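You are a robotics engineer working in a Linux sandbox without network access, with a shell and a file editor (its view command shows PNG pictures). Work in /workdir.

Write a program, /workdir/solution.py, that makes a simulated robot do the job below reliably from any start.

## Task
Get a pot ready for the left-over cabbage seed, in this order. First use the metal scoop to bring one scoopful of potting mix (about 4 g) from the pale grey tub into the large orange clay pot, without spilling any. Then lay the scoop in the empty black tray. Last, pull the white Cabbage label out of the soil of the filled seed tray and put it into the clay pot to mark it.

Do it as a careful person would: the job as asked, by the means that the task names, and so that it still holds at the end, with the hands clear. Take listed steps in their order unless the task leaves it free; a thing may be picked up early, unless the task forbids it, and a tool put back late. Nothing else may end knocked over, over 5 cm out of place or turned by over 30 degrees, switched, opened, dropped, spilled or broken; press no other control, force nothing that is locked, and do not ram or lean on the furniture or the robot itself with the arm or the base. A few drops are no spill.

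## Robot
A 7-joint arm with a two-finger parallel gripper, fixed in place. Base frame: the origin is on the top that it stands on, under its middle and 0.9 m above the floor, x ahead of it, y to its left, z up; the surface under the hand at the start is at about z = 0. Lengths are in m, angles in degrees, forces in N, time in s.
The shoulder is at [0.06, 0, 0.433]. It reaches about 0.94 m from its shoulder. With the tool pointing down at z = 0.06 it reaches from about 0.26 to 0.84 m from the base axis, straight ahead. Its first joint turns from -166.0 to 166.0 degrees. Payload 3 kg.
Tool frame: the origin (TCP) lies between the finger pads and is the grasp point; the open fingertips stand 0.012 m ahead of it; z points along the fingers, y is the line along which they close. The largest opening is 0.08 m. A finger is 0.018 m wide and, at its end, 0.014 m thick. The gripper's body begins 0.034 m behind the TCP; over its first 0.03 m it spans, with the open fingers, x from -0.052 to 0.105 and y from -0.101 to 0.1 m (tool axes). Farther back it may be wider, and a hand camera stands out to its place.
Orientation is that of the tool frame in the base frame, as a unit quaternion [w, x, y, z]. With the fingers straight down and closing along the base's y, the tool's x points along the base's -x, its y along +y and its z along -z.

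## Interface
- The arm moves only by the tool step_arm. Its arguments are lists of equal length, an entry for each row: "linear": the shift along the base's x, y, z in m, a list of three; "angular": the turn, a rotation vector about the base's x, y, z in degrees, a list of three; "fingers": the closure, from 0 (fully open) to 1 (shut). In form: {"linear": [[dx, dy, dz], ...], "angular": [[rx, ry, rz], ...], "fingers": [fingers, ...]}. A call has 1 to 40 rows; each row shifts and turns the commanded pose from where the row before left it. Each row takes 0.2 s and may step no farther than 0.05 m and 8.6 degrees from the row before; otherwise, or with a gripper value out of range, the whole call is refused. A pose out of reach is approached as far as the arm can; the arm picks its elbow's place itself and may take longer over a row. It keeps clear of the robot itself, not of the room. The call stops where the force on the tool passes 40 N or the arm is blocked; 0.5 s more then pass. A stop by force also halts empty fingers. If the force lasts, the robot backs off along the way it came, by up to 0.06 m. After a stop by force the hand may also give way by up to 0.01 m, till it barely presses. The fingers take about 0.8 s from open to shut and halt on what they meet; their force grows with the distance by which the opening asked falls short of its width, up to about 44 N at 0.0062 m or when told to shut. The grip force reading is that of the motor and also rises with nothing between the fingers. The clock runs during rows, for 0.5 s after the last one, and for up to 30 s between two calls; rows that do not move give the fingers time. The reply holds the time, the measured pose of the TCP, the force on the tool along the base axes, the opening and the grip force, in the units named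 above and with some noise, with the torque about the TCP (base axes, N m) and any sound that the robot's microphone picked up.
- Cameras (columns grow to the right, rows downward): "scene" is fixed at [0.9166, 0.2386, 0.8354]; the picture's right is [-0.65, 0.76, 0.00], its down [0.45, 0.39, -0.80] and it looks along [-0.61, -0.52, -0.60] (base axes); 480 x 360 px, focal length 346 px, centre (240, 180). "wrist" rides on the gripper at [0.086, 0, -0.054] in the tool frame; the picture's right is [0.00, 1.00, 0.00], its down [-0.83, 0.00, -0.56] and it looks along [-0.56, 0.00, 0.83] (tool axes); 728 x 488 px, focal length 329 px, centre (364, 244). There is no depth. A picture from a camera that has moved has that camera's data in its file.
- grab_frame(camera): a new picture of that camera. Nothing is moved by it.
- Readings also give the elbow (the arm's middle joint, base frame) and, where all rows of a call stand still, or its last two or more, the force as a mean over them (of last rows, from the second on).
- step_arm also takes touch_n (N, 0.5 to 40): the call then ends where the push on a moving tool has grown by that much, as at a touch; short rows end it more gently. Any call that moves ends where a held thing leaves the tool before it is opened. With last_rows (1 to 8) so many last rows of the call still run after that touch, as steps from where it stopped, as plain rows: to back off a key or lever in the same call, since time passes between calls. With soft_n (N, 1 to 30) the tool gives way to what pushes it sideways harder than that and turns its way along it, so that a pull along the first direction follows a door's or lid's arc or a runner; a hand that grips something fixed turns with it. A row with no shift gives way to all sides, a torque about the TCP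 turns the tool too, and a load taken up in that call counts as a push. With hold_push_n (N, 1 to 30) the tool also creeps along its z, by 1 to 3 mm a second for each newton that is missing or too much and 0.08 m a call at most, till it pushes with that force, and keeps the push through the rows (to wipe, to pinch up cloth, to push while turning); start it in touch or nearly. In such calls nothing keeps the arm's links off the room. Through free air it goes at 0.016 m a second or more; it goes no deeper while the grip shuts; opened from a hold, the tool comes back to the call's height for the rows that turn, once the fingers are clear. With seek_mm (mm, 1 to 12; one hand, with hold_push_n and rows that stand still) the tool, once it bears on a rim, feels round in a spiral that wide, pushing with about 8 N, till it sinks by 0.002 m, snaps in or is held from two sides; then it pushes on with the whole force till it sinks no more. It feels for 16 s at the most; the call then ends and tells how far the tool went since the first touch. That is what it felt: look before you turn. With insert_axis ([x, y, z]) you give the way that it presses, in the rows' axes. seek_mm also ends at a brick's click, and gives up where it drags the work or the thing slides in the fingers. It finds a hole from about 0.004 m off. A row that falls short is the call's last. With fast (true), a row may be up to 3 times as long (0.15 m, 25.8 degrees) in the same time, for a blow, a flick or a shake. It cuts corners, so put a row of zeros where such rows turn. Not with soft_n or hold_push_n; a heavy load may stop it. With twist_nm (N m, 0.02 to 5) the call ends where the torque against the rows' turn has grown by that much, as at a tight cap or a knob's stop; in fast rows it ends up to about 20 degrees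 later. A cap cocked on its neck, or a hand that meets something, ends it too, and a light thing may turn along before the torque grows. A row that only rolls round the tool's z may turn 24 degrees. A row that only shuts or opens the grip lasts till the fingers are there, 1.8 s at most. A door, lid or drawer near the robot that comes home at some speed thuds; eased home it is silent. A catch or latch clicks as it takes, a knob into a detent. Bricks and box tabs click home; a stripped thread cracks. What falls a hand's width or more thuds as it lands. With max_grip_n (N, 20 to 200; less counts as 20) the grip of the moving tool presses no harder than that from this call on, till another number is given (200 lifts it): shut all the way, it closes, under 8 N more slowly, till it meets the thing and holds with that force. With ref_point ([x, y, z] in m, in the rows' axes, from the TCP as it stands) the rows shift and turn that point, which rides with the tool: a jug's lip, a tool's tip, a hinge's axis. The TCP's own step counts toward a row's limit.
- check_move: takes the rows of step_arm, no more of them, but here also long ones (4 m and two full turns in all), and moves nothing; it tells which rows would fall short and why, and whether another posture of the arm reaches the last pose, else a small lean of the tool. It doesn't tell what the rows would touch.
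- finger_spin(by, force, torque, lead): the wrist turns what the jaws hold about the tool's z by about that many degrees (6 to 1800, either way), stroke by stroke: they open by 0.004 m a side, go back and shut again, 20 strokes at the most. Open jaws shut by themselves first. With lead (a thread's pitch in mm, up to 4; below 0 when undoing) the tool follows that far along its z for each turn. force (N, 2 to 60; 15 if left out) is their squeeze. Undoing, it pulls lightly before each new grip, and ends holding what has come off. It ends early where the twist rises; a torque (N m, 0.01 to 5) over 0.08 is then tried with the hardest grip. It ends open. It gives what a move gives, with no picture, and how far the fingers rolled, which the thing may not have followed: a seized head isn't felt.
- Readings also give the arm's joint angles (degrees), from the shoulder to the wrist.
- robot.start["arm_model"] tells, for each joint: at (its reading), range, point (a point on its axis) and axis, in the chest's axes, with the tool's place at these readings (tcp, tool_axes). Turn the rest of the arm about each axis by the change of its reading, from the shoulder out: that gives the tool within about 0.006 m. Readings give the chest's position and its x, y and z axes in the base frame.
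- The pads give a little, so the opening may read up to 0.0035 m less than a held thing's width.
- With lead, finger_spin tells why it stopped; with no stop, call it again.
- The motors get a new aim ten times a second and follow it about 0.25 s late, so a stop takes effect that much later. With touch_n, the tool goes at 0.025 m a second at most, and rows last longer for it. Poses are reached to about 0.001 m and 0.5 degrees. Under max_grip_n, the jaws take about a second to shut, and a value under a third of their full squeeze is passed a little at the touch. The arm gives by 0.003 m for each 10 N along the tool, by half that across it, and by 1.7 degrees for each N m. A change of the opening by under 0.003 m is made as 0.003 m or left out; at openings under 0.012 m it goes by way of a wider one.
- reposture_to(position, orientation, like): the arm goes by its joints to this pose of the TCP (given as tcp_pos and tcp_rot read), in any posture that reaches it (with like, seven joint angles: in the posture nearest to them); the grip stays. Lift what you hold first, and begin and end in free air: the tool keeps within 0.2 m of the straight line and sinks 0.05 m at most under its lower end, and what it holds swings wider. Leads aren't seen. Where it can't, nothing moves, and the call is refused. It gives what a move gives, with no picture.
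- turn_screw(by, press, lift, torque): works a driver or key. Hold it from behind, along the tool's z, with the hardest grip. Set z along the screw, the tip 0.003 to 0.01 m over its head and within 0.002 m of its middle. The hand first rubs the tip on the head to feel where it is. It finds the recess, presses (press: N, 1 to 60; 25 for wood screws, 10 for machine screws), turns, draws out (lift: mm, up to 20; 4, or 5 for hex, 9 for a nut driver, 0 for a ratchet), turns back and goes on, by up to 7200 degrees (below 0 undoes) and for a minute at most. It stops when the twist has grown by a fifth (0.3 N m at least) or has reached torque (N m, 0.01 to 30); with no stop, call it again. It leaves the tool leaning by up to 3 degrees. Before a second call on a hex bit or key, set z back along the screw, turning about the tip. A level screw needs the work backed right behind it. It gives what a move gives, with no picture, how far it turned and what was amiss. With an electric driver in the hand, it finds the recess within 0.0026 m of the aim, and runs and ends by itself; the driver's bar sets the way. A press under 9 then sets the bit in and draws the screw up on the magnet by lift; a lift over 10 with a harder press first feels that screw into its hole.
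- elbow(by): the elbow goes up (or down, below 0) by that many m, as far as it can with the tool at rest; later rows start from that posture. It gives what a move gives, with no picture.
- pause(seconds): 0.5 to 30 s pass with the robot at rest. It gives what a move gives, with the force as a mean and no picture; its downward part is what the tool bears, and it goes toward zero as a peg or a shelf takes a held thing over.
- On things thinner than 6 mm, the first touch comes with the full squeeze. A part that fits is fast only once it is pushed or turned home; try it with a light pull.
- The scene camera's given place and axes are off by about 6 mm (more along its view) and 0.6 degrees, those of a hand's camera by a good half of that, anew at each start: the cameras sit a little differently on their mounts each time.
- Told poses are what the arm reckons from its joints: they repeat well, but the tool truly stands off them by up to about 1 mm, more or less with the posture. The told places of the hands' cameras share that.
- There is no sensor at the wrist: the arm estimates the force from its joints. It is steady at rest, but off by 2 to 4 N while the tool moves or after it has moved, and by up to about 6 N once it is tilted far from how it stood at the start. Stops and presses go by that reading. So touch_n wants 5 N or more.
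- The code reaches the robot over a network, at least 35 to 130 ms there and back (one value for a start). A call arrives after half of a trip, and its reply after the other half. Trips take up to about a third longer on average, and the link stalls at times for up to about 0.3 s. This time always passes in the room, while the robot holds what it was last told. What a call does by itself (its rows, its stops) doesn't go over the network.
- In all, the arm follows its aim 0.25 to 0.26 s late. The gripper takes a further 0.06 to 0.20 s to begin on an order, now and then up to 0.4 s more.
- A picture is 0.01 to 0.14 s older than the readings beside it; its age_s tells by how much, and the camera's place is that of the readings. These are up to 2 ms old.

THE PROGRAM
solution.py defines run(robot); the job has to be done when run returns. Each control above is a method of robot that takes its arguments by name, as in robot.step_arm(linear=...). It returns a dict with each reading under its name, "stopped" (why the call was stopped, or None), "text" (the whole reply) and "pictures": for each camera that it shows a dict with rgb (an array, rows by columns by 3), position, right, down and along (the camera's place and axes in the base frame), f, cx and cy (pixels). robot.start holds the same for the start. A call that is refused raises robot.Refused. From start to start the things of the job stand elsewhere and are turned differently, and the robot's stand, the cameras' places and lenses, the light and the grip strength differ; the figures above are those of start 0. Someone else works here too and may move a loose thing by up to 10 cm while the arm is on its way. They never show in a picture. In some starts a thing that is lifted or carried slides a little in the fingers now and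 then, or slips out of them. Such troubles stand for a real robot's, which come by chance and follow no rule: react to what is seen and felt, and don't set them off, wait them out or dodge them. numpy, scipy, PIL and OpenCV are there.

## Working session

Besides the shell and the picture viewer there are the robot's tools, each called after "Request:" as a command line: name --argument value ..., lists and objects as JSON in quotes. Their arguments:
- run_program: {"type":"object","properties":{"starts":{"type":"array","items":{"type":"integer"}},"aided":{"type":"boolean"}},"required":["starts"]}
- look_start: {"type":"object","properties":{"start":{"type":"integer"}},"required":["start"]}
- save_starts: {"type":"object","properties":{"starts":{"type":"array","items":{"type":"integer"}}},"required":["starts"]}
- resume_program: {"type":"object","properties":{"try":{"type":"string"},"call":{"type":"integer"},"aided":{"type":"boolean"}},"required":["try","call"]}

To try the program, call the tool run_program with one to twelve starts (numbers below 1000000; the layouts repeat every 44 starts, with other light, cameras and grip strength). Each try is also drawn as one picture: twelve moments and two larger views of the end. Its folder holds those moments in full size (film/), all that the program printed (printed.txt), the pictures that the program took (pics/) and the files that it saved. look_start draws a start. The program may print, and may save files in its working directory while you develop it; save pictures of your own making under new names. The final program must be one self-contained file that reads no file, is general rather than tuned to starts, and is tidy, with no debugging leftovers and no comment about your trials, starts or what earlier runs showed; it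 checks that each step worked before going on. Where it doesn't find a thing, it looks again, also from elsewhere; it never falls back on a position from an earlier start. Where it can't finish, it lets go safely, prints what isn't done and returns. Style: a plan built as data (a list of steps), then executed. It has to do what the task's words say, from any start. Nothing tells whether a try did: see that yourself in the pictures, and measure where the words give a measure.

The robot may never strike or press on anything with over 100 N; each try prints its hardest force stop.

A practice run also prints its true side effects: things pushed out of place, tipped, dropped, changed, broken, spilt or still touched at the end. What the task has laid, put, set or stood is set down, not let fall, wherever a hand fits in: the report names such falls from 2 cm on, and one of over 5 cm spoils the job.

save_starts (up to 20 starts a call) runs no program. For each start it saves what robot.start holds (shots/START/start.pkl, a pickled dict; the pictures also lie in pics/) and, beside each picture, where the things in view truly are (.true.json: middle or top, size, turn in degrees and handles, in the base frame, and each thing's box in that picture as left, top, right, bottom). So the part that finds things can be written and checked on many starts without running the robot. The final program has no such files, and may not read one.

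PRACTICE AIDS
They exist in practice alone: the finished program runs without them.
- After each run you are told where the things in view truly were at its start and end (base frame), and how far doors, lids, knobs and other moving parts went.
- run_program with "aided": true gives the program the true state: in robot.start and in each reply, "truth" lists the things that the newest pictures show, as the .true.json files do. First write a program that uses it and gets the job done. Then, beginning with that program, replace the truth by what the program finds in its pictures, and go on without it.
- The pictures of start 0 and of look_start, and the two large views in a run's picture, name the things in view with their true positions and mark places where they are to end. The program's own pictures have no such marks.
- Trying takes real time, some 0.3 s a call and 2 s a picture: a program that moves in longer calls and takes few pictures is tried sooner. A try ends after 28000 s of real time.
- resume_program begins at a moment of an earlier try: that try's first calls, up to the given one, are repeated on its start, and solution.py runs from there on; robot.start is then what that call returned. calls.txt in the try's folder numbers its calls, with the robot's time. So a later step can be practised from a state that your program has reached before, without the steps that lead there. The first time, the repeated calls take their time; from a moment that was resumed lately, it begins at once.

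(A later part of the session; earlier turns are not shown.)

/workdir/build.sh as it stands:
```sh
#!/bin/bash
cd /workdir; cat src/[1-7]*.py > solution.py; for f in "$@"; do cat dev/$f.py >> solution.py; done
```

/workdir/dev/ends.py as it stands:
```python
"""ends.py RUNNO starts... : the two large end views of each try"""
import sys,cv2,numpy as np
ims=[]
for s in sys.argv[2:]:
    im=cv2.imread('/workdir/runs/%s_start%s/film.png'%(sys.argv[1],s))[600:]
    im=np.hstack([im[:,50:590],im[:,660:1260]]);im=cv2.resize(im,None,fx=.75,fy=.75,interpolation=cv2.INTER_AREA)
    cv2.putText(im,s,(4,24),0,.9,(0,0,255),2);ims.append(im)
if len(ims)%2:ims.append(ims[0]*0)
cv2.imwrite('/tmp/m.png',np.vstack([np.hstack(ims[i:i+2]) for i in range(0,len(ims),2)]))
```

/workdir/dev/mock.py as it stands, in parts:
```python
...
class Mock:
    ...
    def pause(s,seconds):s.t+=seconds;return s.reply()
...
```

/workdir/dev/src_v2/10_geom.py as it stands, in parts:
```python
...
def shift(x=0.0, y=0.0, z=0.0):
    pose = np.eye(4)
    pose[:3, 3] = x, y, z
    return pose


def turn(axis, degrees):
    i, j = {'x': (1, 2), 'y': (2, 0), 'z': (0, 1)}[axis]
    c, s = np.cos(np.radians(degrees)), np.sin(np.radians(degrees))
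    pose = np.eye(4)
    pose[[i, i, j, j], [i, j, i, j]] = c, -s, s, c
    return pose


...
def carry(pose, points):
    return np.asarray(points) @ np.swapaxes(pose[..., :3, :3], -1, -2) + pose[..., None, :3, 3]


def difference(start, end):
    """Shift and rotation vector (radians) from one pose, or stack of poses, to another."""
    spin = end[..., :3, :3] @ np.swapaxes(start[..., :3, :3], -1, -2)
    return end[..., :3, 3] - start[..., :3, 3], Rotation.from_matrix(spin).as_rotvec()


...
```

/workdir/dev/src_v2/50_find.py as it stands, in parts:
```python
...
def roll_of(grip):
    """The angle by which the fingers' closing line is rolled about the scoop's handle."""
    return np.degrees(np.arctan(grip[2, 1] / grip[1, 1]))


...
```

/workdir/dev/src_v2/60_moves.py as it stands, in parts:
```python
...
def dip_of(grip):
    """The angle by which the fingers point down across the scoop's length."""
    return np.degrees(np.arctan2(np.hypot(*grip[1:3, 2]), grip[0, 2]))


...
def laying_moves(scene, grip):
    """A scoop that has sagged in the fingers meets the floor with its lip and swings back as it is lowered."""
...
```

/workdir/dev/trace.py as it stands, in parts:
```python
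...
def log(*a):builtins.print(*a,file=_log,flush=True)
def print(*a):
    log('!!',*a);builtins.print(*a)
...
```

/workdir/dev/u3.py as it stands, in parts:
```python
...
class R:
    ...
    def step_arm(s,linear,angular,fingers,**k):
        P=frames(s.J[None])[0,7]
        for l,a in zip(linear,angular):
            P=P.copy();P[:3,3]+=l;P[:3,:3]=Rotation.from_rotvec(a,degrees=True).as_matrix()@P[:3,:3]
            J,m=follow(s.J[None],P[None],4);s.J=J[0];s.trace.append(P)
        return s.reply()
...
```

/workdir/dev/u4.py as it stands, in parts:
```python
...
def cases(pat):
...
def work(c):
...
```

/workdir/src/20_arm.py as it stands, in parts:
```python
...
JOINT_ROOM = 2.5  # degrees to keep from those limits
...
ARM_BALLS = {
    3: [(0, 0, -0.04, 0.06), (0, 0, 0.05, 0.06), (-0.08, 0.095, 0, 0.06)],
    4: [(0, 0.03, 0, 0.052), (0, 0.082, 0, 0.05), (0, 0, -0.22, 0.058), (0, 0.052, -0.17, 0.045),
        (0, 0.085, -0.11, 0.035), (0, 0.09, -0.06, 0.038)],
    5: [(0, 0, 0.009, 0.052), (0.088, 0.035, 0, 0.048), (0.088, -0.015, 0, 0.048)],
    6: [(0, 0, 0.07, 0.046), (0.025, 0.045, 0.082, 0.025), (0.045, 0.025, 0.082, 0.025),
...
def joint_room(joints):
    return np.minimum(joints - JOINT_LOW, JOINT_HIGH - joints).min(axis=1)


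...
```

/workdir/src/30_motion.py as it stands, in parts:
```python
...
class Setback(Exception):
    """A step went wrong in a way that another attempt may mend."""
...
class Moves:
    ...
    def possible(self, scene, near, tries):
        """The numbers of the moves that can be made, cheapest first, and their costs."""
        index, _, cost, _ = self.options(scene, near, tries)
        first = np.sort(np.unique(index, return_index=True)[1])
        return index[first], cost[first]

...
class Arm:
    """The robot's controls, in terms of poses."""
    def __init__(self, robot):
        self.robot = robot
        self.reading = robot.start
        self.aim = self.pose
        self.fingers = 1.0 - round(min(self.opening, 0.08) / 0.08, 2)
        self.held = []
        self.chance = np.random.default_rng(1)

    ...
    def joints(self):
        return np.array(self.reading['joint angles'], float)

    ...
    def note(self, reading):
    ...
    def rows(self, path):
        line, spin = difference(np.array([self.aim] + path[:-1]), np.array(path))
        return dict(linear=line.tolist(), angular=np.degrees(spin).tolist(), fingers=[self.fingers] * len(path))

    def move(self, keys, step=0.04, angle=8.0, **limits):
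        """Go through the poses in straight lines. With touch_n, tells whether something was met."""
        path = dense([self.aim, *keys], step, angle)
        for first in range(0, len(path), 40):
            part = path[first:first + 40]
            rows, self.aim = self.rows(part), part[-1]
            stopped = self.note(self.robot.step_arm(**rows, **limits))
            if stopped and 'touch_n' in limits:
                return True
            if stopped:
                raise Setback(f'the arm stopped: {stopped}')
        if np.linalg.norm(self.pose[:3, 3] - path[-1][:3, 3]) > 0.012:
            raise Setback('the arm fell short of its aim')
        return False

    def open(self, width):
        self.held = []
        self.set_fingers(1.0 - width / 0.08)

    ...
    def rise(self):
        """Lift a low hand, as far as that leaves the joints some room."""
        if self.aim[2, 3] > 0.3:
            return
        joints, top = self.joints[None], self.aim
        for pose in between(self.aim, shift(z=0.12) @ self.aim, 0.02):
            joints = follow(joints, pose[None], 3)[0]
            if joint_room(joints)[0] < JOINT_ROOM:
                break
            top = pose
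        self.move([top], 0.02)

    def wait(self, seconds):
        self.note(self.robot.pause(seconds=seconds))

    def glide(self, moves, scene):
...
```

```bash
cd /workdir && for s in 925 1240 1105; do echo "== $s"; awk '/## (dig|tip_out)/{f=$2; next} f&&/^ hand/{h=$2" "$3" "$4" "$5" "$6" "$7} f&&/fitted tub/{print f,h,$3,$4; f=""}' runs/037_start$s/log.txt | head -16; done; grep -c 'is now the' runs/037_start925/log.txt; grep -n 'stopped\|now' runs/037_start925/log.txt | cut -c1-220 | head
```

```text
== 925
dig [0.5693 0.3009 0.1713 y-81.0 p-9.9 r0.2] [0.5797 0.2316
tip_out [0.5531 0.2967 0.1712 y-65.9 p-10.0 r-0.2] [0.5796 0.2314
dig [0.5545 0.2956 0.1720 y-66.0 p-9.9 r-0.0] [0.5795 0.2313
tip_out [0.5548 0.2969 0.1718 y-66.1 p-9.9 r-0.0] [0.5796 0.2313
dig [0.5571 0.2952 0.1720 y-66.2 p-9.9 r-0.1] [0.5796 0.2314
tip_out [0.5570 0.2946 0.1723 y-66.4 p-9.7 r-0.0] [0.5795 0.2314
dig [0.5588 0.2935 0.1701 y-66.4 p-9.5 r0.2] [0.5795 0.2313
tip_out [0.5591 0.2942 0.1698 y-66.4 p-9.6 r-0.0] [0.5812 0.2276
dig [0.5619 0.2905 0.1705 y-67.0 p-9.5 r0.3] [0.5813 0.2276
tip_out [0.5614 0.2914 0.1704 y-67.0 p-9.6 r0.3] [0.5812 0.2274
dig [0.5637 0.2904 0.1690 y-67.2 p-9.6 r0.4] [0.5811 0.2275
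tip_out [0.5625 0.2915 0.1691 y-66.6 p-9.4 r-0.2] [0.5812 0.2274
tip_out [0.5637 0.2889 0.1677 y-66.6 p-9.7 r0.1] [0.5812 0.2277
== 1240
dig [0.4516 -0.2255 0.1702 y-143.1 p-9.9 r-0.9] [0.3950 -0.2669
tip_out [0.4522 -0.2274 0.1720 y-142.9 p-10.0 r-0.3] [0.3950 -0.2670
dig [0.4515 -0.2289 0.1728 y-143.0 p-9.9 r-0.7] [0.3952 -0.2672
tip_out [0.4533 -0.2281 0.1738 y-143.2 p-10.4 r-0.6] [0.3950 -0.2670
dig [0.4530 -0.2289 0.1746 y-143.0 p-10.1 r0.1] [0.3951 -0.2670
tip_out [0.4532 -0.2290 0.1751 y-143.0 p-10.0 r-0.3] [0.3951 -0.2670
dig [0.3658 -0.3365 0.1757 y66.7 p-10.0 r0.0] [0.3944 -0.2694
tip_out [0.4495 -0.2339 0.1774 y-143.5 p-9.8 r-0.7] [0.3953 -0.2671
dig [0.4506 -0.2316 0.1758 y-143.4 p-9.9 r-0.1] [0.3951 -0.2670
tip_out [0.4508 -0.2317 0.1768 y-143.3 p-9.9 r-0.0] [0.3950 -0.2673
dig [0.3497 -0.3309 0.1756 y51.6 p-9.7 r0.4] [0.3942 -0.2693
tip_out [0.4454 -0.2387 0.1747 y-144.2 p-9.8 r0.4] [0.3947 -0.2684
tip_out [0.4480 -0.2363 0.1753 y-143.4 p-10.3 r-0.3] [0.3950 -0.2681
dig [0.4469 -0.2380 0.1745 y-143.6 p-10.4 r0.4] [0.3950 -0.2683
dig [0.4460 -0.2381 0.1738 y-143.4 p-10.3 r0.1] [0.3948 -0.2683
dig [0.4460 -0.2378 0.1735 y-143.9 p-10.0 r0.7] [0.3948 -0.2683
== 1105
dig [0.5034 0.2434 0.1720 y-54.3 p-9.2 r-0.3] [0.5451 0.1833
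tip_out [0.5374 0.2546 0.1716 y-84.2 p-9.5 r-0.2] [0.5457 0.1836
dig [0.4819 0.2153 0.1727 y-24.5 p-8.4 r-0.1] [0.5452 0.1828
tip_out [0.5387 0.2519 0.1713 y-83.7 p-10.5 r-0.1] [0.5454 0.1836
dig [0.5888 0.1254 0.1745 y125.7 p-8.7 r-0.1] [0.5464 0.1824
tip_out [0.5890 0.1253 0.1715 y125.6 p-10.1 r0.0] [0.5465 0.1826
dig [0.5896 0.1250 0.1726 y125.9 p-8.7 r-1.5] [0.5463 0.1824
tip_out [0.5899 0.1229 0.1752 y126.2 p-9.8 r0.9] [0.5465 0.1825
dig [0.5898 0.1233 0.1771 y126.3 p-9.7 r1.2] [0.5465 0.1826
tip_out [0.5891 0.1245 0.1752 y126.3 p-9.5 r-0.3] [0.5464 0.1826
dig [0.5907 0.1242 0.1751 y126.1 p-9.0 r-0.1] [0.5466 0.1827
tip_out [0.5904 0.1235 0.1752 y124.5 p-7.4 r-1.7] [0.5467 0.1825
dig [0.5916 0.1220 0.1750 y126.4 p-8.9 r0.4] [0.5463 0.1826
1
36:   t 49.0 [0.2429, 0.2062, 0.0244] [31.5, 37.8, 9.6, 147.7, 9.7, 26.7, 9.7] F [1.3, 2.5, 1.8] w 0.0 stopped in row 4: the force on the tool changed by as much as was asked; the commanded pose now lies on the row's lin
77:   t 107.1 [0.28, 0.2262, 0.0872] [53.7, 32.9, 14.3, 151.1, -92.6, 66.1, -14.1] F [1.4, -1.7, -0.8] w 0.0 stopped in row 4: the held thing left the tool; the commanded pose is now the measured one 
505:   t 559.8 [0.2916, 0.2209, 0.0223] [63.2, 45.2, 3.5, 143.5, -97.2, 61.2, -6.7] F [3.3, -3.0, 0.5] w 0.0213 stopped in row 27: the force on the tool changed by as much as was asked; the commanded pose now lies on the
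```

```bash
cd /workdir && cat > dev/exp10.py <<'E'


def run(robot):
    arm = Arm(robot)
    def off(tag):
        arm.wait(0.6)
        l, s = difference(arm.aim, arm.pose)
        builtins.print(tag, (l * 1e3).round(1), np.degrees(s).round(2))
    off('start')
    home = arm.aim
    arm.move([shift(0.0016) @ home], 0.0016 / 39.5); off('tiny lin')
    arm.move([home]); off('back')
    arm.move([home @ turn('z', 1.6)], 1, 1.6 / 39.5); off('tiny ang')
    arm.move([home]); off('back')
    for i in range(3):
        arm.move([shift(0.05, -0.03, 0.04) @ home], 0.008); arm.move([home], 0.03); off('lin')
    for i in range(3):
        arm.move([home @ turn('z', 60) @ turn('y', 20)], 0.008, 6); arm.move([home], 0.03); off('ang')
    for i in range(3):
        for j in range(4):
            arm.wait(0.5)
        off('pauses')
    for i in range(3):
        for j in range(4):
            arm.move([home])
        off('still rows')
    builtins.print(robot.step_arm(**arm.rows([shift(0.01) @ home]))['text'])
E
./build.sh trace exp10
```

```text
(no output)
```

Request:
run_program --starts '[0]' --aided true

```text
start 0: the program ran to its end; ended at 86 s after 58 calls; force stops 0; side effects: none; picture: runs/038_start0/film.png
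truly, at the start (base frame, m): potting scoop middle [0.328, 0.006, 0.021], turned 102.0 degrees; potting mix tub middle [0.397, -0.303, 0.056], turned -98.0 degrees; clay plant pot middle [0.376, -0.776, 0.07], turned 163.0 degrees; spare flat middle [0.09, -0.45, 0.029], turned -90.0 degrees; cabbage label middle [0.785, -0.512, 0.09], turned -81.0 degrees
truly, at the end (base frame, m): potting scoop middle [0.328, 0.006, 0.021], turned 102.0 degrees; potting mix tub middle [0.397, -0.303, 0.056], turned -98.0 degrees; clay plant pot middle [0.376, -0.776, 0.07], turned 163.0 degrees; spare flat middle [0.09, -0.45, 0.029], turned -90.0 degrees; cabbage label middle [0.785, -0.512, 0.09], turned -81.0 degrees
start [0.1 0.  0. ] [0. 0. 0.]
tiny lin [-1.5  0.   0. ] [0. 0. 0.]
back [-1.2  0.4 -0.1] [0. 0. 0.]
tiny ang [-1.2  0.4 -0.2] [0.   0.   0.11]
back [-1.2  0.4 -0.2] [0. 0. 0.]
lin [-1.   0.2 -0.1] [0. 0. 0.]
lin [-0.4  0.5 -0.7] [0. 0. 0.]
lin [-0.4  1.1 -1. ] [0. 0. 0.]
ang [-0.5  0.8 -1.2] [ 0.   -0.11 -0.11]
ang [-0.8  0.9 -0.9] [-0.   -0.23 -0.  ]
ang [-0.5  1.  -1.1] [-0.   -0.11 -0.  ]
pauses [-0.5  1.  -1.1] [-0.   -0.11 -0.  ]
pauses [-0.5  1.  -1.1] [-0.   -0.11 -0.  ]
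pauses [-0.5  1.  -1.1] [-0.   -0.11 -0.  ]
still rows [-0.5  1.  -1.1] [ 0.   -0.11 -0.  ]
still rows [-0.5  1.  -1.1] [ 0.   -0.11 -0.  ]
still rows [-0.5  1.  -1.1] [ 0.   -0.11 -0.  ]
time_s: 85.8
tcp_pos: [0.306, -0.3009, 0.395]
tcp_rot: [0.001, 0.0, 1.0, 0.0]
ft_force: [0.5, 0.6, 0.5]
moment: [0.01, -0.12, 0.02]
gripper_width: 0.08
finger_force: 0.0
joint angles: [-51.0, -25.5, 0.2, 150.4, 0.2, 55.1, -50.9]
elbow: [0.0221, 0.0482, 0.7539]
joints allow a turn about the tool's z of: [220.0, -200.0]
chest position: [0.0001, 0.0002, 0.4329]
chest axes: [[1.0, 0.0, 0.0], [0.0, 1.0, 0.0], [0.0, 0.0, 1.0]]
```

```bash
cd /workdir && python3 - <<'E'
def sub(p,a,b):
    s=open(p).read();assert s.count(a)==1,(p,a,s.count(a));open(p,'w').write(s.replace(a,b))
p='src/30_motion.py'
sub(p,"""        line, spin = difference(np.array([self.aim] + path[:-1]), np.array(path))
""","""        \"\"\"Rows through poses; the places are rounded as the robot rounds shifts, so that no error adds up.\"\"\"
        poses = np.array([self.aim] + path)
        poses[:, :3, 3] = poses[:, :3, 3].round(4)
        line, spin = difference(poses[:-1], poses[1:])
""")
sub(p,"""            raise Setback('the arm fell short of its aim')
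""","""            self.aim = self.pose
            raise Setback('the arm fell short of its aim')
""")
sub(p,"""    def wait(self, seconds):
        self.note(self.robot.pause(seconds=seconds))
""","""    def settle(self):
        \"\"\"Come to rest; further rows are reckoned from where the tool then is.\"\"\"
        self.note(self.robot.pause(seconds=0.5))
        self.aim = self.pose
""")
sub(p,"""        joints, top = self.joints[None], self.aim
""","""        joints, top = self.joints[None], self.aim
        least_room = min(JOINT_ROOM, joint_room(joints)[0])
""")
sub(p,"if joint_room(joints)[0] < JOINT_ROOM:","if joint_room(joints)[0] <= least_room:")
p='src/70_job.py'
s=open(p).read();print(s.count('.wait(0.5)'));open(p,'w').write(s.replace('.wait(0.5)','.settle()'))
E
grep -n 'wait' src/*; grep -B6 -A16 '!! lay_scoop' runs/037_start1105/log.txt | grep -v PIC | cut -c1-150;  grep 'found tray' runs/037_start1105/log.txt
```

```text
2
## finish_pouring  t 551.7 lip 0.0230
   t 552.8 [0.8289, 0.1006, 0.1857] [7.4, 60.2, -15.7, 78.3, 105.7, 71.7, 7.8] F [-0.6, -1.7, -0.3] w 0.0207  
 hand [0.8403 0.1508 0.1889 y78.6 p-7.2 r-0.5] e0.78 t0.98 s0.74 grip [-0.0501  0.0013  0.0038] dip 22.8
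 load 0.00 g lip 0.00 pitch -7.2
## lay_scoop  t 552.8 lip 0.0230
!! lay_scoop: it is out of reach
## put_back  t 552.8 lip 0.0230
   t 562.3 [0.3701, 0.179, 0.1835] [72.9, 23.3, -24.8, 138.1, -30.6, 66.4, -16.4] F [1.8, -0.2, -2.9] w 0.0207  
   t 566.2 [0.279, 0.2302, 0.1565] [88.1, 16.3, -17.1, 158.6, -81.3, 53.3, -22.0] F [0.8, -0.5, 0.6] w 0.0207  
   t 571.6 [0.2785, 0.2289, 0.0408] [88.5, 43.0, -15.2, 145.4, -85.6, 46.7, -6.7] F [1.5, -0.9, 0.4] w 0.0207  
   t 573.6 [0.2788, 0.2296, 0.0278] [88.1, 45.6, -14.7, 143.7, -85.8, 46.4, -5.6] F [0.8, -0.3, 1.7] w 0.0207  
   t 574.7 [0.2788, 0.2296, 0.0274] [87.9, 45.4, -14.8, 143.8, -86.2, 45.8, -5.7] F [1.2, -1.4, 0.9] w 0.0429  
   t 576.7 [0.2796, 0.2291, 0.1555] [89.3, 16.5, -18.5, 158.7, -81.3, 52.6, -22.0] F [0.8, 0.4, 0.8] w 0.0429  
   t 578.6 [0.2793, 0.2295, 0.2754] [89.2, -13.7, -18.0, 166.5, -72.7, 66.3, -43.3] F [0.5, -0.6, 0.4] w 0.0429  
   t 580.5 [0.2791, 0.2295, 0.396] [89.9, -36.8, -13.7, 165.1, -64.1, 82.1, -63.1] F [0.6, 0.0, 0.5] w 0.0429  
## bring_scoop_into_reach  t 580.5 lip 0.0230
   t 584.8 [0.3966, 0.3101, 0.2363] [69.8, 24.4, -22.9, 117.7, -5.1, 76.1, -38.8] F [1.7, -1.2, -1.3] w 0.0429  
   t 586.0 [0.3962, 0.3101, 0.2363] [69.8, 24.4, -22.9, 117.7, -5.1, 76.0, -38.8] F [1.7, -1.1, -1.2] w 0.0429  
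 found scoop [0.3265 0.2178 0.0246 y-16.8 p0.1 r9.2] e0.82 t0.96 s1.00
## take_scoop  t 586.0 lip 0.0230
   t 590.3 [0.2855, 0.229, 0.1363] [96.1, 21.5, -26.4, 158.1, -89.3, 46.6, -5.2] F [0.7, -1.1, 0.0] w 0.0429  
 found tray [0.5996 -0.0561 0.0000 y0.2 p-0.0 r0.0] e0.87 t0.97 s4.17
```

```bash
cd /workdir && cat > dev/u6.py <<'E'
exec(open('/workdir/dev/u4.py').read().split("def work(c)")[0])
for c in [c for p in('runs/02[34]*/log.txt','runs/03[2567]*/log.txt') for c in cases(p) if c[1]=='lay_scoop']:
    run,n,last,tt,J,w,grip,scene=c
    m=laying_moves(scene,grip)
    b=np.array(ARM_BALLS[7]);low=(carry(m.keys[-1,0],b[:,:3])[:,2]-b[:,3]).min()
    if low<.012:print(run,tt,'dip %.1f roll %.1f'%(dip_of(grip),roll_of(grip)),'low %.4f'%low,len(m.possible(scene,np.array(J),900)[0]))
E
python3 dev/u6.py
```

```text
024_start31 238.7 dip 32.1 roll -26.0 low 0.0111 3
037_start1105 552.8 dip 26.7 roll -36.2 low -0.0009 0
037_start1105 602.5 dip 26.7 roll -36.2 low -0.0009 0
037_start1195 308.7 dip 34.9 roll -31.7 low 0.0085 13
```

```bash
cd /workdir && ./build.sh trace && python3 -c "import solution" && awk 'length>120' src/*
```

```text
(no output)
```

Request:
run_program --starts '[371,925,1240,1329,1374,1419,1464,1521,1566,1611,1656,1701]'

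```text
start 371: the program ran to its end; ended at 354 s after 248 calls; force stops 0; side effects: none; picture: runs/039_start371/film.png
truly, at the start (base frame, m): potting scoop middle [0.264, -0.03, 0.021], turned 98.0 degrees; potting mix tub middle [0.612, 0.21, 0.056], turned -98.0 degrees; clay plant pot middle [0.928, 0.204, 0.07], turned -45.0 degrees; spare flat middle [0.65, -0.11, 0.029], turned 0.0 degrees; cabbage label middle [0.712, 0.585, 0.09], turned 9.0 degrees
truly, at the end (base frame, m): potting scoop middle [0.729, -0.073, 0.025], turned -164.0 degrees; potting mix tub middle [0.612, 0.21, 0.056], turned -98.0 degrees; clay plant pot middle [0.928, 0.204, 0.07], turned -45.0 degrees; spare flat middle [0.65, -0.11, 0.029], turned 0.0 degrees; cabbage label middle [0.945, 0.186, 0.047], turned -69.0 degrees; cabbage cell insert middle [0.477, 0.498, 0.043], turned 9.0 degrees
truly, parts that move: wand valve turns from 0 (shut) to 90 (open) degrees: -0 at the start, -0 to -0 on the way, -0 at the end
(w 2.4 h 27) (w 4.3 h 25) put_label_in_pot: the arm fell short of its aim
Done.

start 925: the program ran to its end; ended at 556 s after 414 calls; force stops 0; side effects: none; picture: runs/039_start925/film.png
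truly, at the start (base frame, m): potting scoop middle [0.211, 0.186, 0.021], turned -139.0 degrees; potting mix tub middle [0.579, 0.231, 0.056], turned 104.0 degrees; clay plant pot middle [0.901, 0.241, 0.07], turned -89.0 degrees; spare flat middle [0.6, -0.06, 0.029], turned 0.0 degrees; cabbage label middle [0.662, 0.635, 0.09], turned 9.0 degrees
truly, at the end (base frame, m): potting scoop middle [0.506, -0.067, 0.025], turned 0.0 degrees; potting mix tub middle [0.579, 0.231, 0.056], turned 104.0 degrees; clay plant pot middle [0.901, 0.241, 0.07], turned -89.0 degrees; spare flat middle [0.6, -0.06, 0.029], turned 0.0 degrees; cabbage cell insert middle [0.435, 0.551, 0.043], turned 9.0 degrees
truly, parts that move: wand valve turns from 0 (shut) to 90 (open) degrees: -0 at the start, -0 to -0 on the way, -0 at the end
bring_scoop_into_reach: the scoop was not where it had been
take_scoop: it slipped out of the fingers
bring_scoop_into_reach: it slipped out of the fingers
(w 5.8 h 27) (w 4.0 h 29) pull_label: the label is wedged in the soil
Done.

start 1240: the program ran to its end; ended at 297 s after 205 calls; force stops 0; side effects: none; picture: runs/039_start1240/film.png
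truly, at the start (base frame, m): potting scoop middle [0.237, 0.031, 0.021], turned 130.0 degrees; potting mix tub middle [0.394, -0.267, 0.056], turned 9.0 degrees; clay plant pot middle [0.382, -0.676, 0.07], turned -171.0 degrees; spare flat middle [0.09, -0.45, 0.029], turned -90.0 degrees; cabbage label middle [0.785, -0.512, 0.09], turned -81.0 degrees
truly, at the end (base frame, m): potting scoop middle [0.086, -0.406, 0.025], turned -90.0 degrees; potting mix tub middle [0.394, -0.267, 0.056], turned 9.0 degrees; clay plant pot middle [0.382, -0.676, 0.07], turned -171.0 degrees; spare flat middle [0.09, -0.45, 0.029], turned -90.0 degrees; cabbage label middle [0.384, -0.676, 0.034], turned 31.0 degrees; green plant pot middle [0.2, -0.8, 0.044], turned -90.0 degrees
truly, parts that move: wand valve turns from 0 (shut) to 90 (open) degrees: -0 at the start, -0 to -0 on the way, -0 at the end
(w 4.6 h 27) (w 3.8 h 27) Done.

start 1329: the program ran to its end; ended at 346 s after 231 calls; force stops 0; side effects: none; picture: runs/039_start1329/film.png
truly, at the start (base frame, m): potting scoop middle [0.227, -0.066, 0.021], turned 68.0 degrees; potting mix tub middle [0.602, 0.123, 0.056], turned 93.0 degrees; clay plant pot middle [0.864, 0.256, 0.07], turned 40.0 degrees; spare flat middle [0.6, -0.11, 0.029], turned 0.0 degrees; cabbage label middle [0.662, 0.585, 0.09], turned 9.0 degrees
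truly, at the end (base frame, m): potting mix tub middle [0.602, 0.123, 0.056], turned 93.0 degrees; clay plant pot middle [0.864, 0.256, 0.07], turned 40.0 degrees; spare flat middle [0.6, -0.11, 0.029], turned 0.0 degrees; cabbage label middle [0.845, 0.244, 0.047], turned -146.0 degrees
truly, parts that move: wand valve turns from 0 (shut) to 90 (open) degrees: -0 at the start, -0 to -0 on the way, -0 at the end
bring_scoop_into_reach: it slipped out of the fingers
(w 5.4 h 27) (w 3.9 h 28) lay_scoop: the way to the tray has changed
Done.

start 1374: the program ran to its end; ended at 623 s after 417 calls; force stops 0; side effects: none; picture: runs/039_start1374/film.png
truly, at the start (base frame, m): potting scoop middle [0.286, -0.025, 0.021], turned 18.0 degrees; potting mix tub middle [0.485, -0.263, 0.056], turned -56.0 degrees; clay plant pot middle [0.745, -0.457, 0.07], turned 109.0 degrees; spare flat middle [0.311, -0.467, 0.029], turned -45.0 degrees; cabbage label middle [0.847, -0.018, 0.09], turned -36.0 degrees
truly, at the end (base frame, m): potting scoop middle [0.248, -0.411, 0.025], turned -45.0 degrees; potting mix tub middle [0.485, -0.263, 0.056], turned -56.0 degrees; clay plant pot middle [0.745, -0.457, 0.07], turned 109.0 degrees; spare flat middle [0.311, -0.467, 0.029], turned -45.0 degrees; cabbage label middle [0.752, -0.457, 0.033], turned -11.0 degrees; green plant pot middle [0.637, -0.636, 0.044], turned -45.0 degrees; watering wand middle [0.885, -0.654, 0.058], turned -45.0 degrees
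truly, parts that move: wand valve turns from 0 (shut) to 90 (open) degrees: -0 at the start, -0 to -0 on the way, -0 at the end
(w 3.5 h 27) (w 3.4 h 26) (w 2.8 h 26) (w 5.0 h 25) (w 1.7 h 25) (w 6.1 h 23) (w 4.7 h 25) Done.

start 1419: the program ran to its end; ended at 361 s after 290 calls; force stops 0; side effects: none; picture: runs/039_start1419/film.png
truly, at the start (base frame, m): potting scoop middle [0.226, -0.116, 0.021], turned 19.0 degrees; potting mix tub middle [0.551, -0.358, 0.056], turned 30.0 degrees; clay plant pot middle [0.693, -0.502, 0.07], turned 33.0 degrees; spare flat middle [0.382, -0.537, 0.029], turned -45.0 degrees; cabbage label middle [0.917, -0.089, 0.09], turned -36.0 degrees
truly, at the end (base frame, m): potting scoop middle [0.408, -0.513, 0.025], turned 150.0 degrees; potting mix tub middle [0.551, -0.358, 0.056], turned 30.0 degrees; clay plant pot middle [0.693, -0.502, 0.07], turned 33.0 degrees; spare flat middle [0.382, -0.537, 0.029], turned -45.0 degrees; cabbage label middle [0.694, -0.5, 0.034], turned 86.0 degrees; cabbage cell insert middle [0.707, 0.006, 0.043], turned -36.0 degrees
take_scoop: it slipped out of the fingers
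(w 4.1 h 27) pull_label: the label is wedged in the soil
Done.

start 1464: the program ran to its end; ended at 755 s after 547 calls; force stops 0; side effects: none; picture: runs/039_start1464/film.png
truly, at the start (base frame, m): potting scoop middle [0.227, -0.141, 0.021], turned -66.0 degrees; potting mix tub middle [0.544, -0.232, 0.056], turned 34.0 degrees; clay plant pot middle [0.808, -0.449, 0.07], turned 146.0 degrees; spare flat middle [0.453, -0.537, 0.029], turned -45.0 degrees; cabbage label middle [0.988, -0.089, 0.09], turned -36.0 degrees
truly, at the end (base frame, m): potting scoop middle [0.473, -0.51, 0.025], turned 151.0 degrees; potting mix tub middle [0.544, -0.232, 0.056], turned 34.0 degrees; clay plant pot middle [0.808, -0.449, 0.07], turned 146.0 degrees; spare flat middle [0.453, -0.537, 0.029], turned -45.0 degrees; cabbage label middle [0.829, -0.452, 0.047], turned -7.0 degrees; cabbage cell insert middle [0.767, 0.009, 0.043], turned -36.0 degrees
truly, parts that move: wand valve turns from 0 (shut) to 90 (open) degrees: -0 at the start, -0 to -0 on the way, -0 at the end
(w 2.1 h 27) (w 2.7 h 25) (w 5.2 h 24) (w 2.6 h 25) (w 3.4 h 24) (w 3.5 h 23) lay_scoop: no way there was found for the arm
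Done.

start 1521: the program ran to its end; ended at 473 s after 329 calls; force stops 0; side effects: none; picture: runs/039_start1521/film.png
truly, at the start (base frame, m): potting scoop middle [0.464, -0.218, 0.021], turned -123.0 degrees; potting mix tub middle [0.615, -0.33, 0.056], turned 143.0 degrees; clay plant pot middle [0.786, -0.501, 0.07], turned -97.0 degrees; spare flat middle [0.382, -0.537, 0.029], turned -45.0 degrees; cabbage label middle [0.917, -0.089, 0.09], turned -36.0 degrees
truly, at the end (base frame, m): potting scoop middle [0.407, -0.512, 0.025], turned 150.0 degrees; potting mix tub middle [0.615, -0.329, 0.056], turned 143.0 degrees; clay plant pot middle [0.786, -0.501, 0.07], turned -97.0 degrees; spare flat middle [0.382, -0.537, 0.029], turned -45.0 degrees; cabbage label middle [0.789, -0.5, 0.031], turned 54.0 degrees; green plant pot middle [0.707, -0.707, 0.044], turned -45.0 degrees; watering wand middle [0.956, -0.726, 0.058], turned -45.0 degrees; wand valve middle [1.134, -0.502, 0.054], turned to -0.0 degrees (shut 0.0, open 90.0)
truly, parts that move: wand valve turns from 0 (shut) to 90 (open) degrees: -0 at the start, -0 to -0 on the way, -0 at the end
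(w 7.0 h 27) (w 2.9 h 30) (w 1.7 h 29) (w 3.8 h 26) Done.

start 1566: the program ran to its end; ended at 237 s after 182 calls; force stops 0; side effects: none; picture: runs/039_start1566/film.png
truly, at the start (base frame, m): potting scoop middle [0.398, 0.002, 0.021], turned 1.0 degrees; potting mix tub middle [0.581, -0.161, 0.056], turned 122.0 degrees; clay plant pot middle [0.845, -0.402, 0.07], turned -167.0 degrees; spare flat middle [0.382, -0.396, 0.029], turned -45.0 degrees; cabbage label middle [0.917, 0.053, 0.09], turned -36.0 degrees
truly, at the end (base frame, m): potting scoop middle [0.344, -0.366, 0.025], turned -45.0 degrees; potting mix tub middle [0.581, -0.161, 0.056], turned 122.0 degrees; clay plant pot middle [0.845, -0.402, 0.07], turned -167.0 degrees; spare flat middle [0.382, -0.396, 0.029], turned -45.0 degrees; cabbage label middle [0.843, -0.408, 0.03], turned -56.0 degrees; green plant pot middle [0.707, -0.565, 0.044], turned -45.0 degrees
truly, parts that move: wand valve turns from 0 (shut) to 90 (open) degrees: -0 at the start, -0 to -0 on the way, -0 at the end
(w 4.2 h 27) Done.

start 1611: the program ran to its end; ended at 271 s after 180 calls; force stops 0; side effects: none; picture: runs/039_start1611/film.png
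truly, at the start (base frame, m): potting scoop middle [0.308, 0.034, 0.021], turned -103.0 degrees; potting mix tub middle [0.37, -0.4, 0.056], turned -90.0 degrees; clay plant pot middle [0.381, -0.599, 0.07], turned 25.0 degrees; spare flat middle [0.09, -0.45, 0.029], turned -90.0 degrees; cabbage label middle [0.785, -0.512, 0.09], turned -81.0 degrees
truly, at the end (base frame, m): potting scoop middle [0.086, -0.456, 0.025], turned -104.0 degrees; potting mix tub middle [0.37, -0.4, 0.056], turned -90.0 degrees; clay plant pot middle [0.381, -0.599, 0.07], turned 25.0 degrees; spare flat middle [0.09, -0.45, 0.029], turned -90.0 degrees; cabbage label middle [0.381, -0.597, 0.033], turned 52.0 degrees
(w 3.2 h 27) (w 3.9 h 26) Done.

start 1656: the program ran to its end; ended at 359 s after 260 calls; force stops 0; side effects: none; picture: runs/039_start1656/film.png
truly, at the start (base frame, m): potting scoop middle [0.327, 0.178, 0.021], turned 98.0 degrees; potting mix tub middle [0.525, 0.178, 0.056], turned -57.0 degrees; clay plant pot middle [0.863, 0.243, 0.07], turned -65.0 degrees; spare flat middle [0.55, -0.11, 0.029], turned 0.0 degrees
truly, at the end (base frame, m): potting scoop middle [0.504, -0.117, 0.025], turned 1.0 degrees; potting mix tub middle [0.525, 0.178, 0.056], turned -57.0 degrees; clay plant pot middle [0.863, 0.243, 0.07], turned -65.0 degrees; spare flat middle [0.55, -0.11, 0.029], turned 0.0 degrees; green plant pot middle [0.9, 0.0, 0.044], turned 0.0 degrees
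truly, parts that move: wand valve turns from 0 (shut) to 90 (open) degrees: -0 at the start, -0 to -0 on the way, -0 at the end
(w 5.9 h 27) (w 1.9 h 29) (w 4.5 h 27) Done.

start 1701: the program ran to its end; ended at 408 s after 294 calls; force stops 0; side effects: none; picture: runs/039_start1701/film.png
truly, at the start (base frame, m): potting scoop middle [0.264, 0.276, 0.021], turned 162.0 degrees; potting mix tub middle [0.601, 0.198, 0.056], turned 70.0 degrees; clay plant pot middle [0.907, 0.223, 0.07], turned 70.0 degrees; spare flat middle [0.6, -0.06, 0.029], turned 0.0 degrees; cabbage label middle [0.662, 0.635, 0.09], turned 9.0 degrees
truly, at the end (base frame, m): potting scoop middle [0.518, -0.066, 0.025], turned 0.0 degrees; potting mix tub middle [0.601, 0.198, 0.056], turned 70.0 degrees; clay plant pot middle [0.907, 0.223, 0.07], turned 70.0 degrees; spare flat middle [0.6, -0.06, 0.029], turned 0.0 degrees; cabbage label middle [0.904, 0.22, 0.029], turned 179.0 degrees; green plant pot middle [0.95, 0.05, 0.044], turned 0.0 degrees
truly, parts that move: wand valve turns from 0 (shut) to 90 (open) degrees: -0 at the start, -0 to -0 on the way, -0 at the end
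bring_scoop_into_reach: the scoop was not where it had been
(w 4.6 h 27) (w 4.7 h 27) (w 3.0 h 28) (w 4.0 h 27) Done.
```

```bash
cd /workdir; python3 dev/ends.py 039 371 925 1240 1329 1374 1419 1464 1521 1566 1611 1656 1701; grep -B14 -A14 '!! lay_scoop' runs/039_start1329/log.txt | grep -v PIC | cut -c1-140; grep 'found tray' runs/039_start1329/log.txt;  grep -B3 '!! lay_scoop' runs/039_start1464/log.txt | cut -c1-140; grep -B8 -A10 '!! put_label' runs/039_start371/log.txt | grep -v PIC | cut -c1-140
```

```text
 hand [0.7753 0.3361 0.1902 y-42.5 p-7.6 r0.5] e0.87 t0.98 s0.75 grip [-0.0494 -0.0001 -0.0001] dip 31.1
 load 0.00 g lip 0.00 pitch -7.6
## lay_scoop  t 239.2 lip 0.0282
   t 245.4 [0.5918, -0.108, 0.1806] [21.5, 70.1, -47.7, 68.4, 24.1, 113.7, -29.3] F [-0.8, 0.6, 0.2] w 0.0212  
   t 246.7 [0.5918, -0.1077, 0.1803] [21.2, 70.4, -47.6, 67.9, 24.1, 114.2, -29.1] F [-0.6, 0.5, 0.0] w 0.0212  
 hand [0.5423 -0.1087 0.1801 y-179.7 p1.2 r-1.3] e0.87 t0.98 s0.75 grip [-0.0492 -0.0001 -0.0003] dip 30.8
 fitted tray [0.6027 -0.1092 0.0000 y0.1 p-0.0 r0.0] e1.02 t0.90 s0.42 moved 1.3
   t 251.0 [0.5921, -0.11, 0.0998] [17.2, 79.2, -44.4, 60.9, 27.6, 111.1, -25.9] F [-0.4, 0.1, 1.8] w 0.0212  
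   t 252.1 [0.5923, -0.1098, 0.1002] [17.3, 79.1, -44.4, 60.9, 27.6, 111.1, -25.9] F [-0.4, 0.1, 1.8] w 0.0212  
 hand [0.5430 -0.1101 0.0998 y179.9 p1.0 r-0.6] e0.89 t0.98 s0.75 grip [-0.0493  0.     -0.    ] dip 30.9
 fitted tray [0.5801 -0.1092 0.0000 y0.1 p-0.0 r0.0] e0.87 t0.85 s0.33 moved 22.6
!! lay_scoop: the way to the tray has changed
   t 254.2 [0.5923, -0.109, 0.2199] [22.4, 67.1, -49.6, 68.9, 22.6, 116.8, -29.7] F [-0.8, 0.0, -0.7] w 0.0212  
## lay_scoop  t 254.2 lip 0.0282
   t 255.7 [0.5696, -0.1084, 0.1811] [25.7, 67.8, -49.9, 76.8, 24.2, 110.4, -31.0] F [-1.4, 0.9, 0.1] w 0.0212  
   t 257.0 [0.5689, -0.1095, 0.1807] [25.7, 67.8, -49.9, 77.0, 24.1, 110.3, -31.0] F [-1.4, 1.1, 0.3] w 0.0212  
 hand [0.5195 -0.1104 0.1805 y-179.7 p1.4 r-0.8] e0.87 t0.98 s0.75 grip [-0.0492 -0.     -0.0003] dip 30.6
 fitted tray [0.5855 -0.1096 0.0000 y0.0 p-0.0 r0.0] e0.89 t0.91 s0.41 moved 5.4
   t 261.1 [0.575, -0.1092, 0.1001] [20.6, 77.0, -45.7, 68.4, 28.0, 108.2, -27.9] F [-1.0, 0.0, 1.2] w 0.0212  
   t 262.2 [0.5751, -0.1092, 0.1004] [20.7, 76.9, -45.7, 68.5, 28.0, 108.2, -27.9] F [-1.1, 0.1, 1.2] w 0.0212  
 hand [0.5254 -0.1098 0.1002 y179.8 p0.9 r-0.9] e0.89 t0.98 s0.75 grip [-0.0493  0.     -0.0002] dip 30.8
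 fitted tray [0.5919 -0.1097 0.0000 y0.1 p-0.0 r0.0] e0.88 t0.85 s0.32 moved 6.4
   t 265.4 [0.5813, -0.1095, 0.0443] [15.8, 84.0, -42.1, 59.0, 29.1, 107.3, -24.9] F [-1.0, -0.7, 0.9] w 0.0212  
   t 267.4 [0.5811, -0.1097, 0.0315] [14.7, 85.7, -41.3, 56.8, 29.2, 107.2, -24.2] F [-1.6, 0.3, 1.7] w 0.0212  
 found tray [0.6030 -0.1080 0.0000 y0.1 p-0.0 r0.0] e0.97 t0.96 s2.94
 hand [0.6863 -0.4773 0.1894 y14.9 p-7.5 r-0.9] e0.81 t0.98 s0.75 grip [-0.0499 -0.0002  0.0013] dip 26.7
 load 0.00 g lip 0.00 pitch -7.5
## lay_scoop  t 442.4 lip 0.0230
!! lay_scoop: no way there was found for the arm
 fitted pot [0.9311 0.2062 0.0000 y0.0 p-0.0 r0.0] e0.90 t0.96 s0.49 moved 2.9
   t 293.6 [0.928, 0.2042, 0.2089] [6.3, 72.5, 12.7, 50.8, 3.5, 18.9, -23.5] F [2.2, -1.6, -2.3] w 0.0009  
   t 294.7 [0.928, 0.2042, 0.2087] [6.3, 72.6, 12.8, 50.7, 3.5, 19.0, -23.5] F [2.5, -1.8, -2.3] w 0.0009  
 fitted pot [0.9344 0.2091 0.0000 y0.0 p-0.0 r0.0] e0.45 t0.97 s0.85 moved 4.4
   t 298.2 [0.9302, 0.2068, 0.1485] [8.8, 88.2, 12.9, 30.3, 3.0, 23.7, -24.1] F [0.5, -1.8, -2.3] w 0.0009  
   t 299.8 [0.9284, 0.206, 0.1417] [8.8, 88.8, 13.0, 30.2, 3.1, 23.1, -24.4] F [1.7, -1.4, -2.5] w 0.0009  
!! put_label_in_pot: the arm fell short of its aim
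   t 301.6 [0.9282, 0.2057, 0.2607] [4.6, 66.3, 14.8, 55.0, -0.3, 21.5, -20.8] F [2.9, -0.1, -3.6] w 0.0009  
## put_label_in_pot  t 301.6 lip 0.0255
   t 304.1 [0.9241, 0.2192, 0.3173] [17.7, 58.3, -6.0, 62.1, -11.3, 16.0, -8.2] F [3.1, -1.6, -1.5] w 0.0009  
   t 305.4 [0.924, 0.2195, 0.3173] [17.7, 58.3, -5.9, 62.2, -11.3, 15.9, -8.3] F [2.7, -2.2, -1.5] w 0.0009  
 fitted pot [0.9309 0.2064 0.0000 y0.0 p-0.0 r0.0] e0.84 t0.95 s0.40 moved 4.4
   t 309.8 [0.9206, 0.2164, 0.2274] [17.8, 67.5, -7.2, 59.4, -11.3, 9.3, -6.1] F [1.6, -1.8, -1.7] w 0.0009  
   t 310.9 [0.9205, 0.2165, 0.2273] [17.8, 67.4, -7.2, 59.4, -11.3, 9.2, -6.1] F [1.4, -1.7, -1.5] w 0.0009  
 fitted pot [0.9337 0.2081 0.0000 y0.0 p-0.0 r0.0] e0.54 t0.97 s0.74 moved 3.2
```

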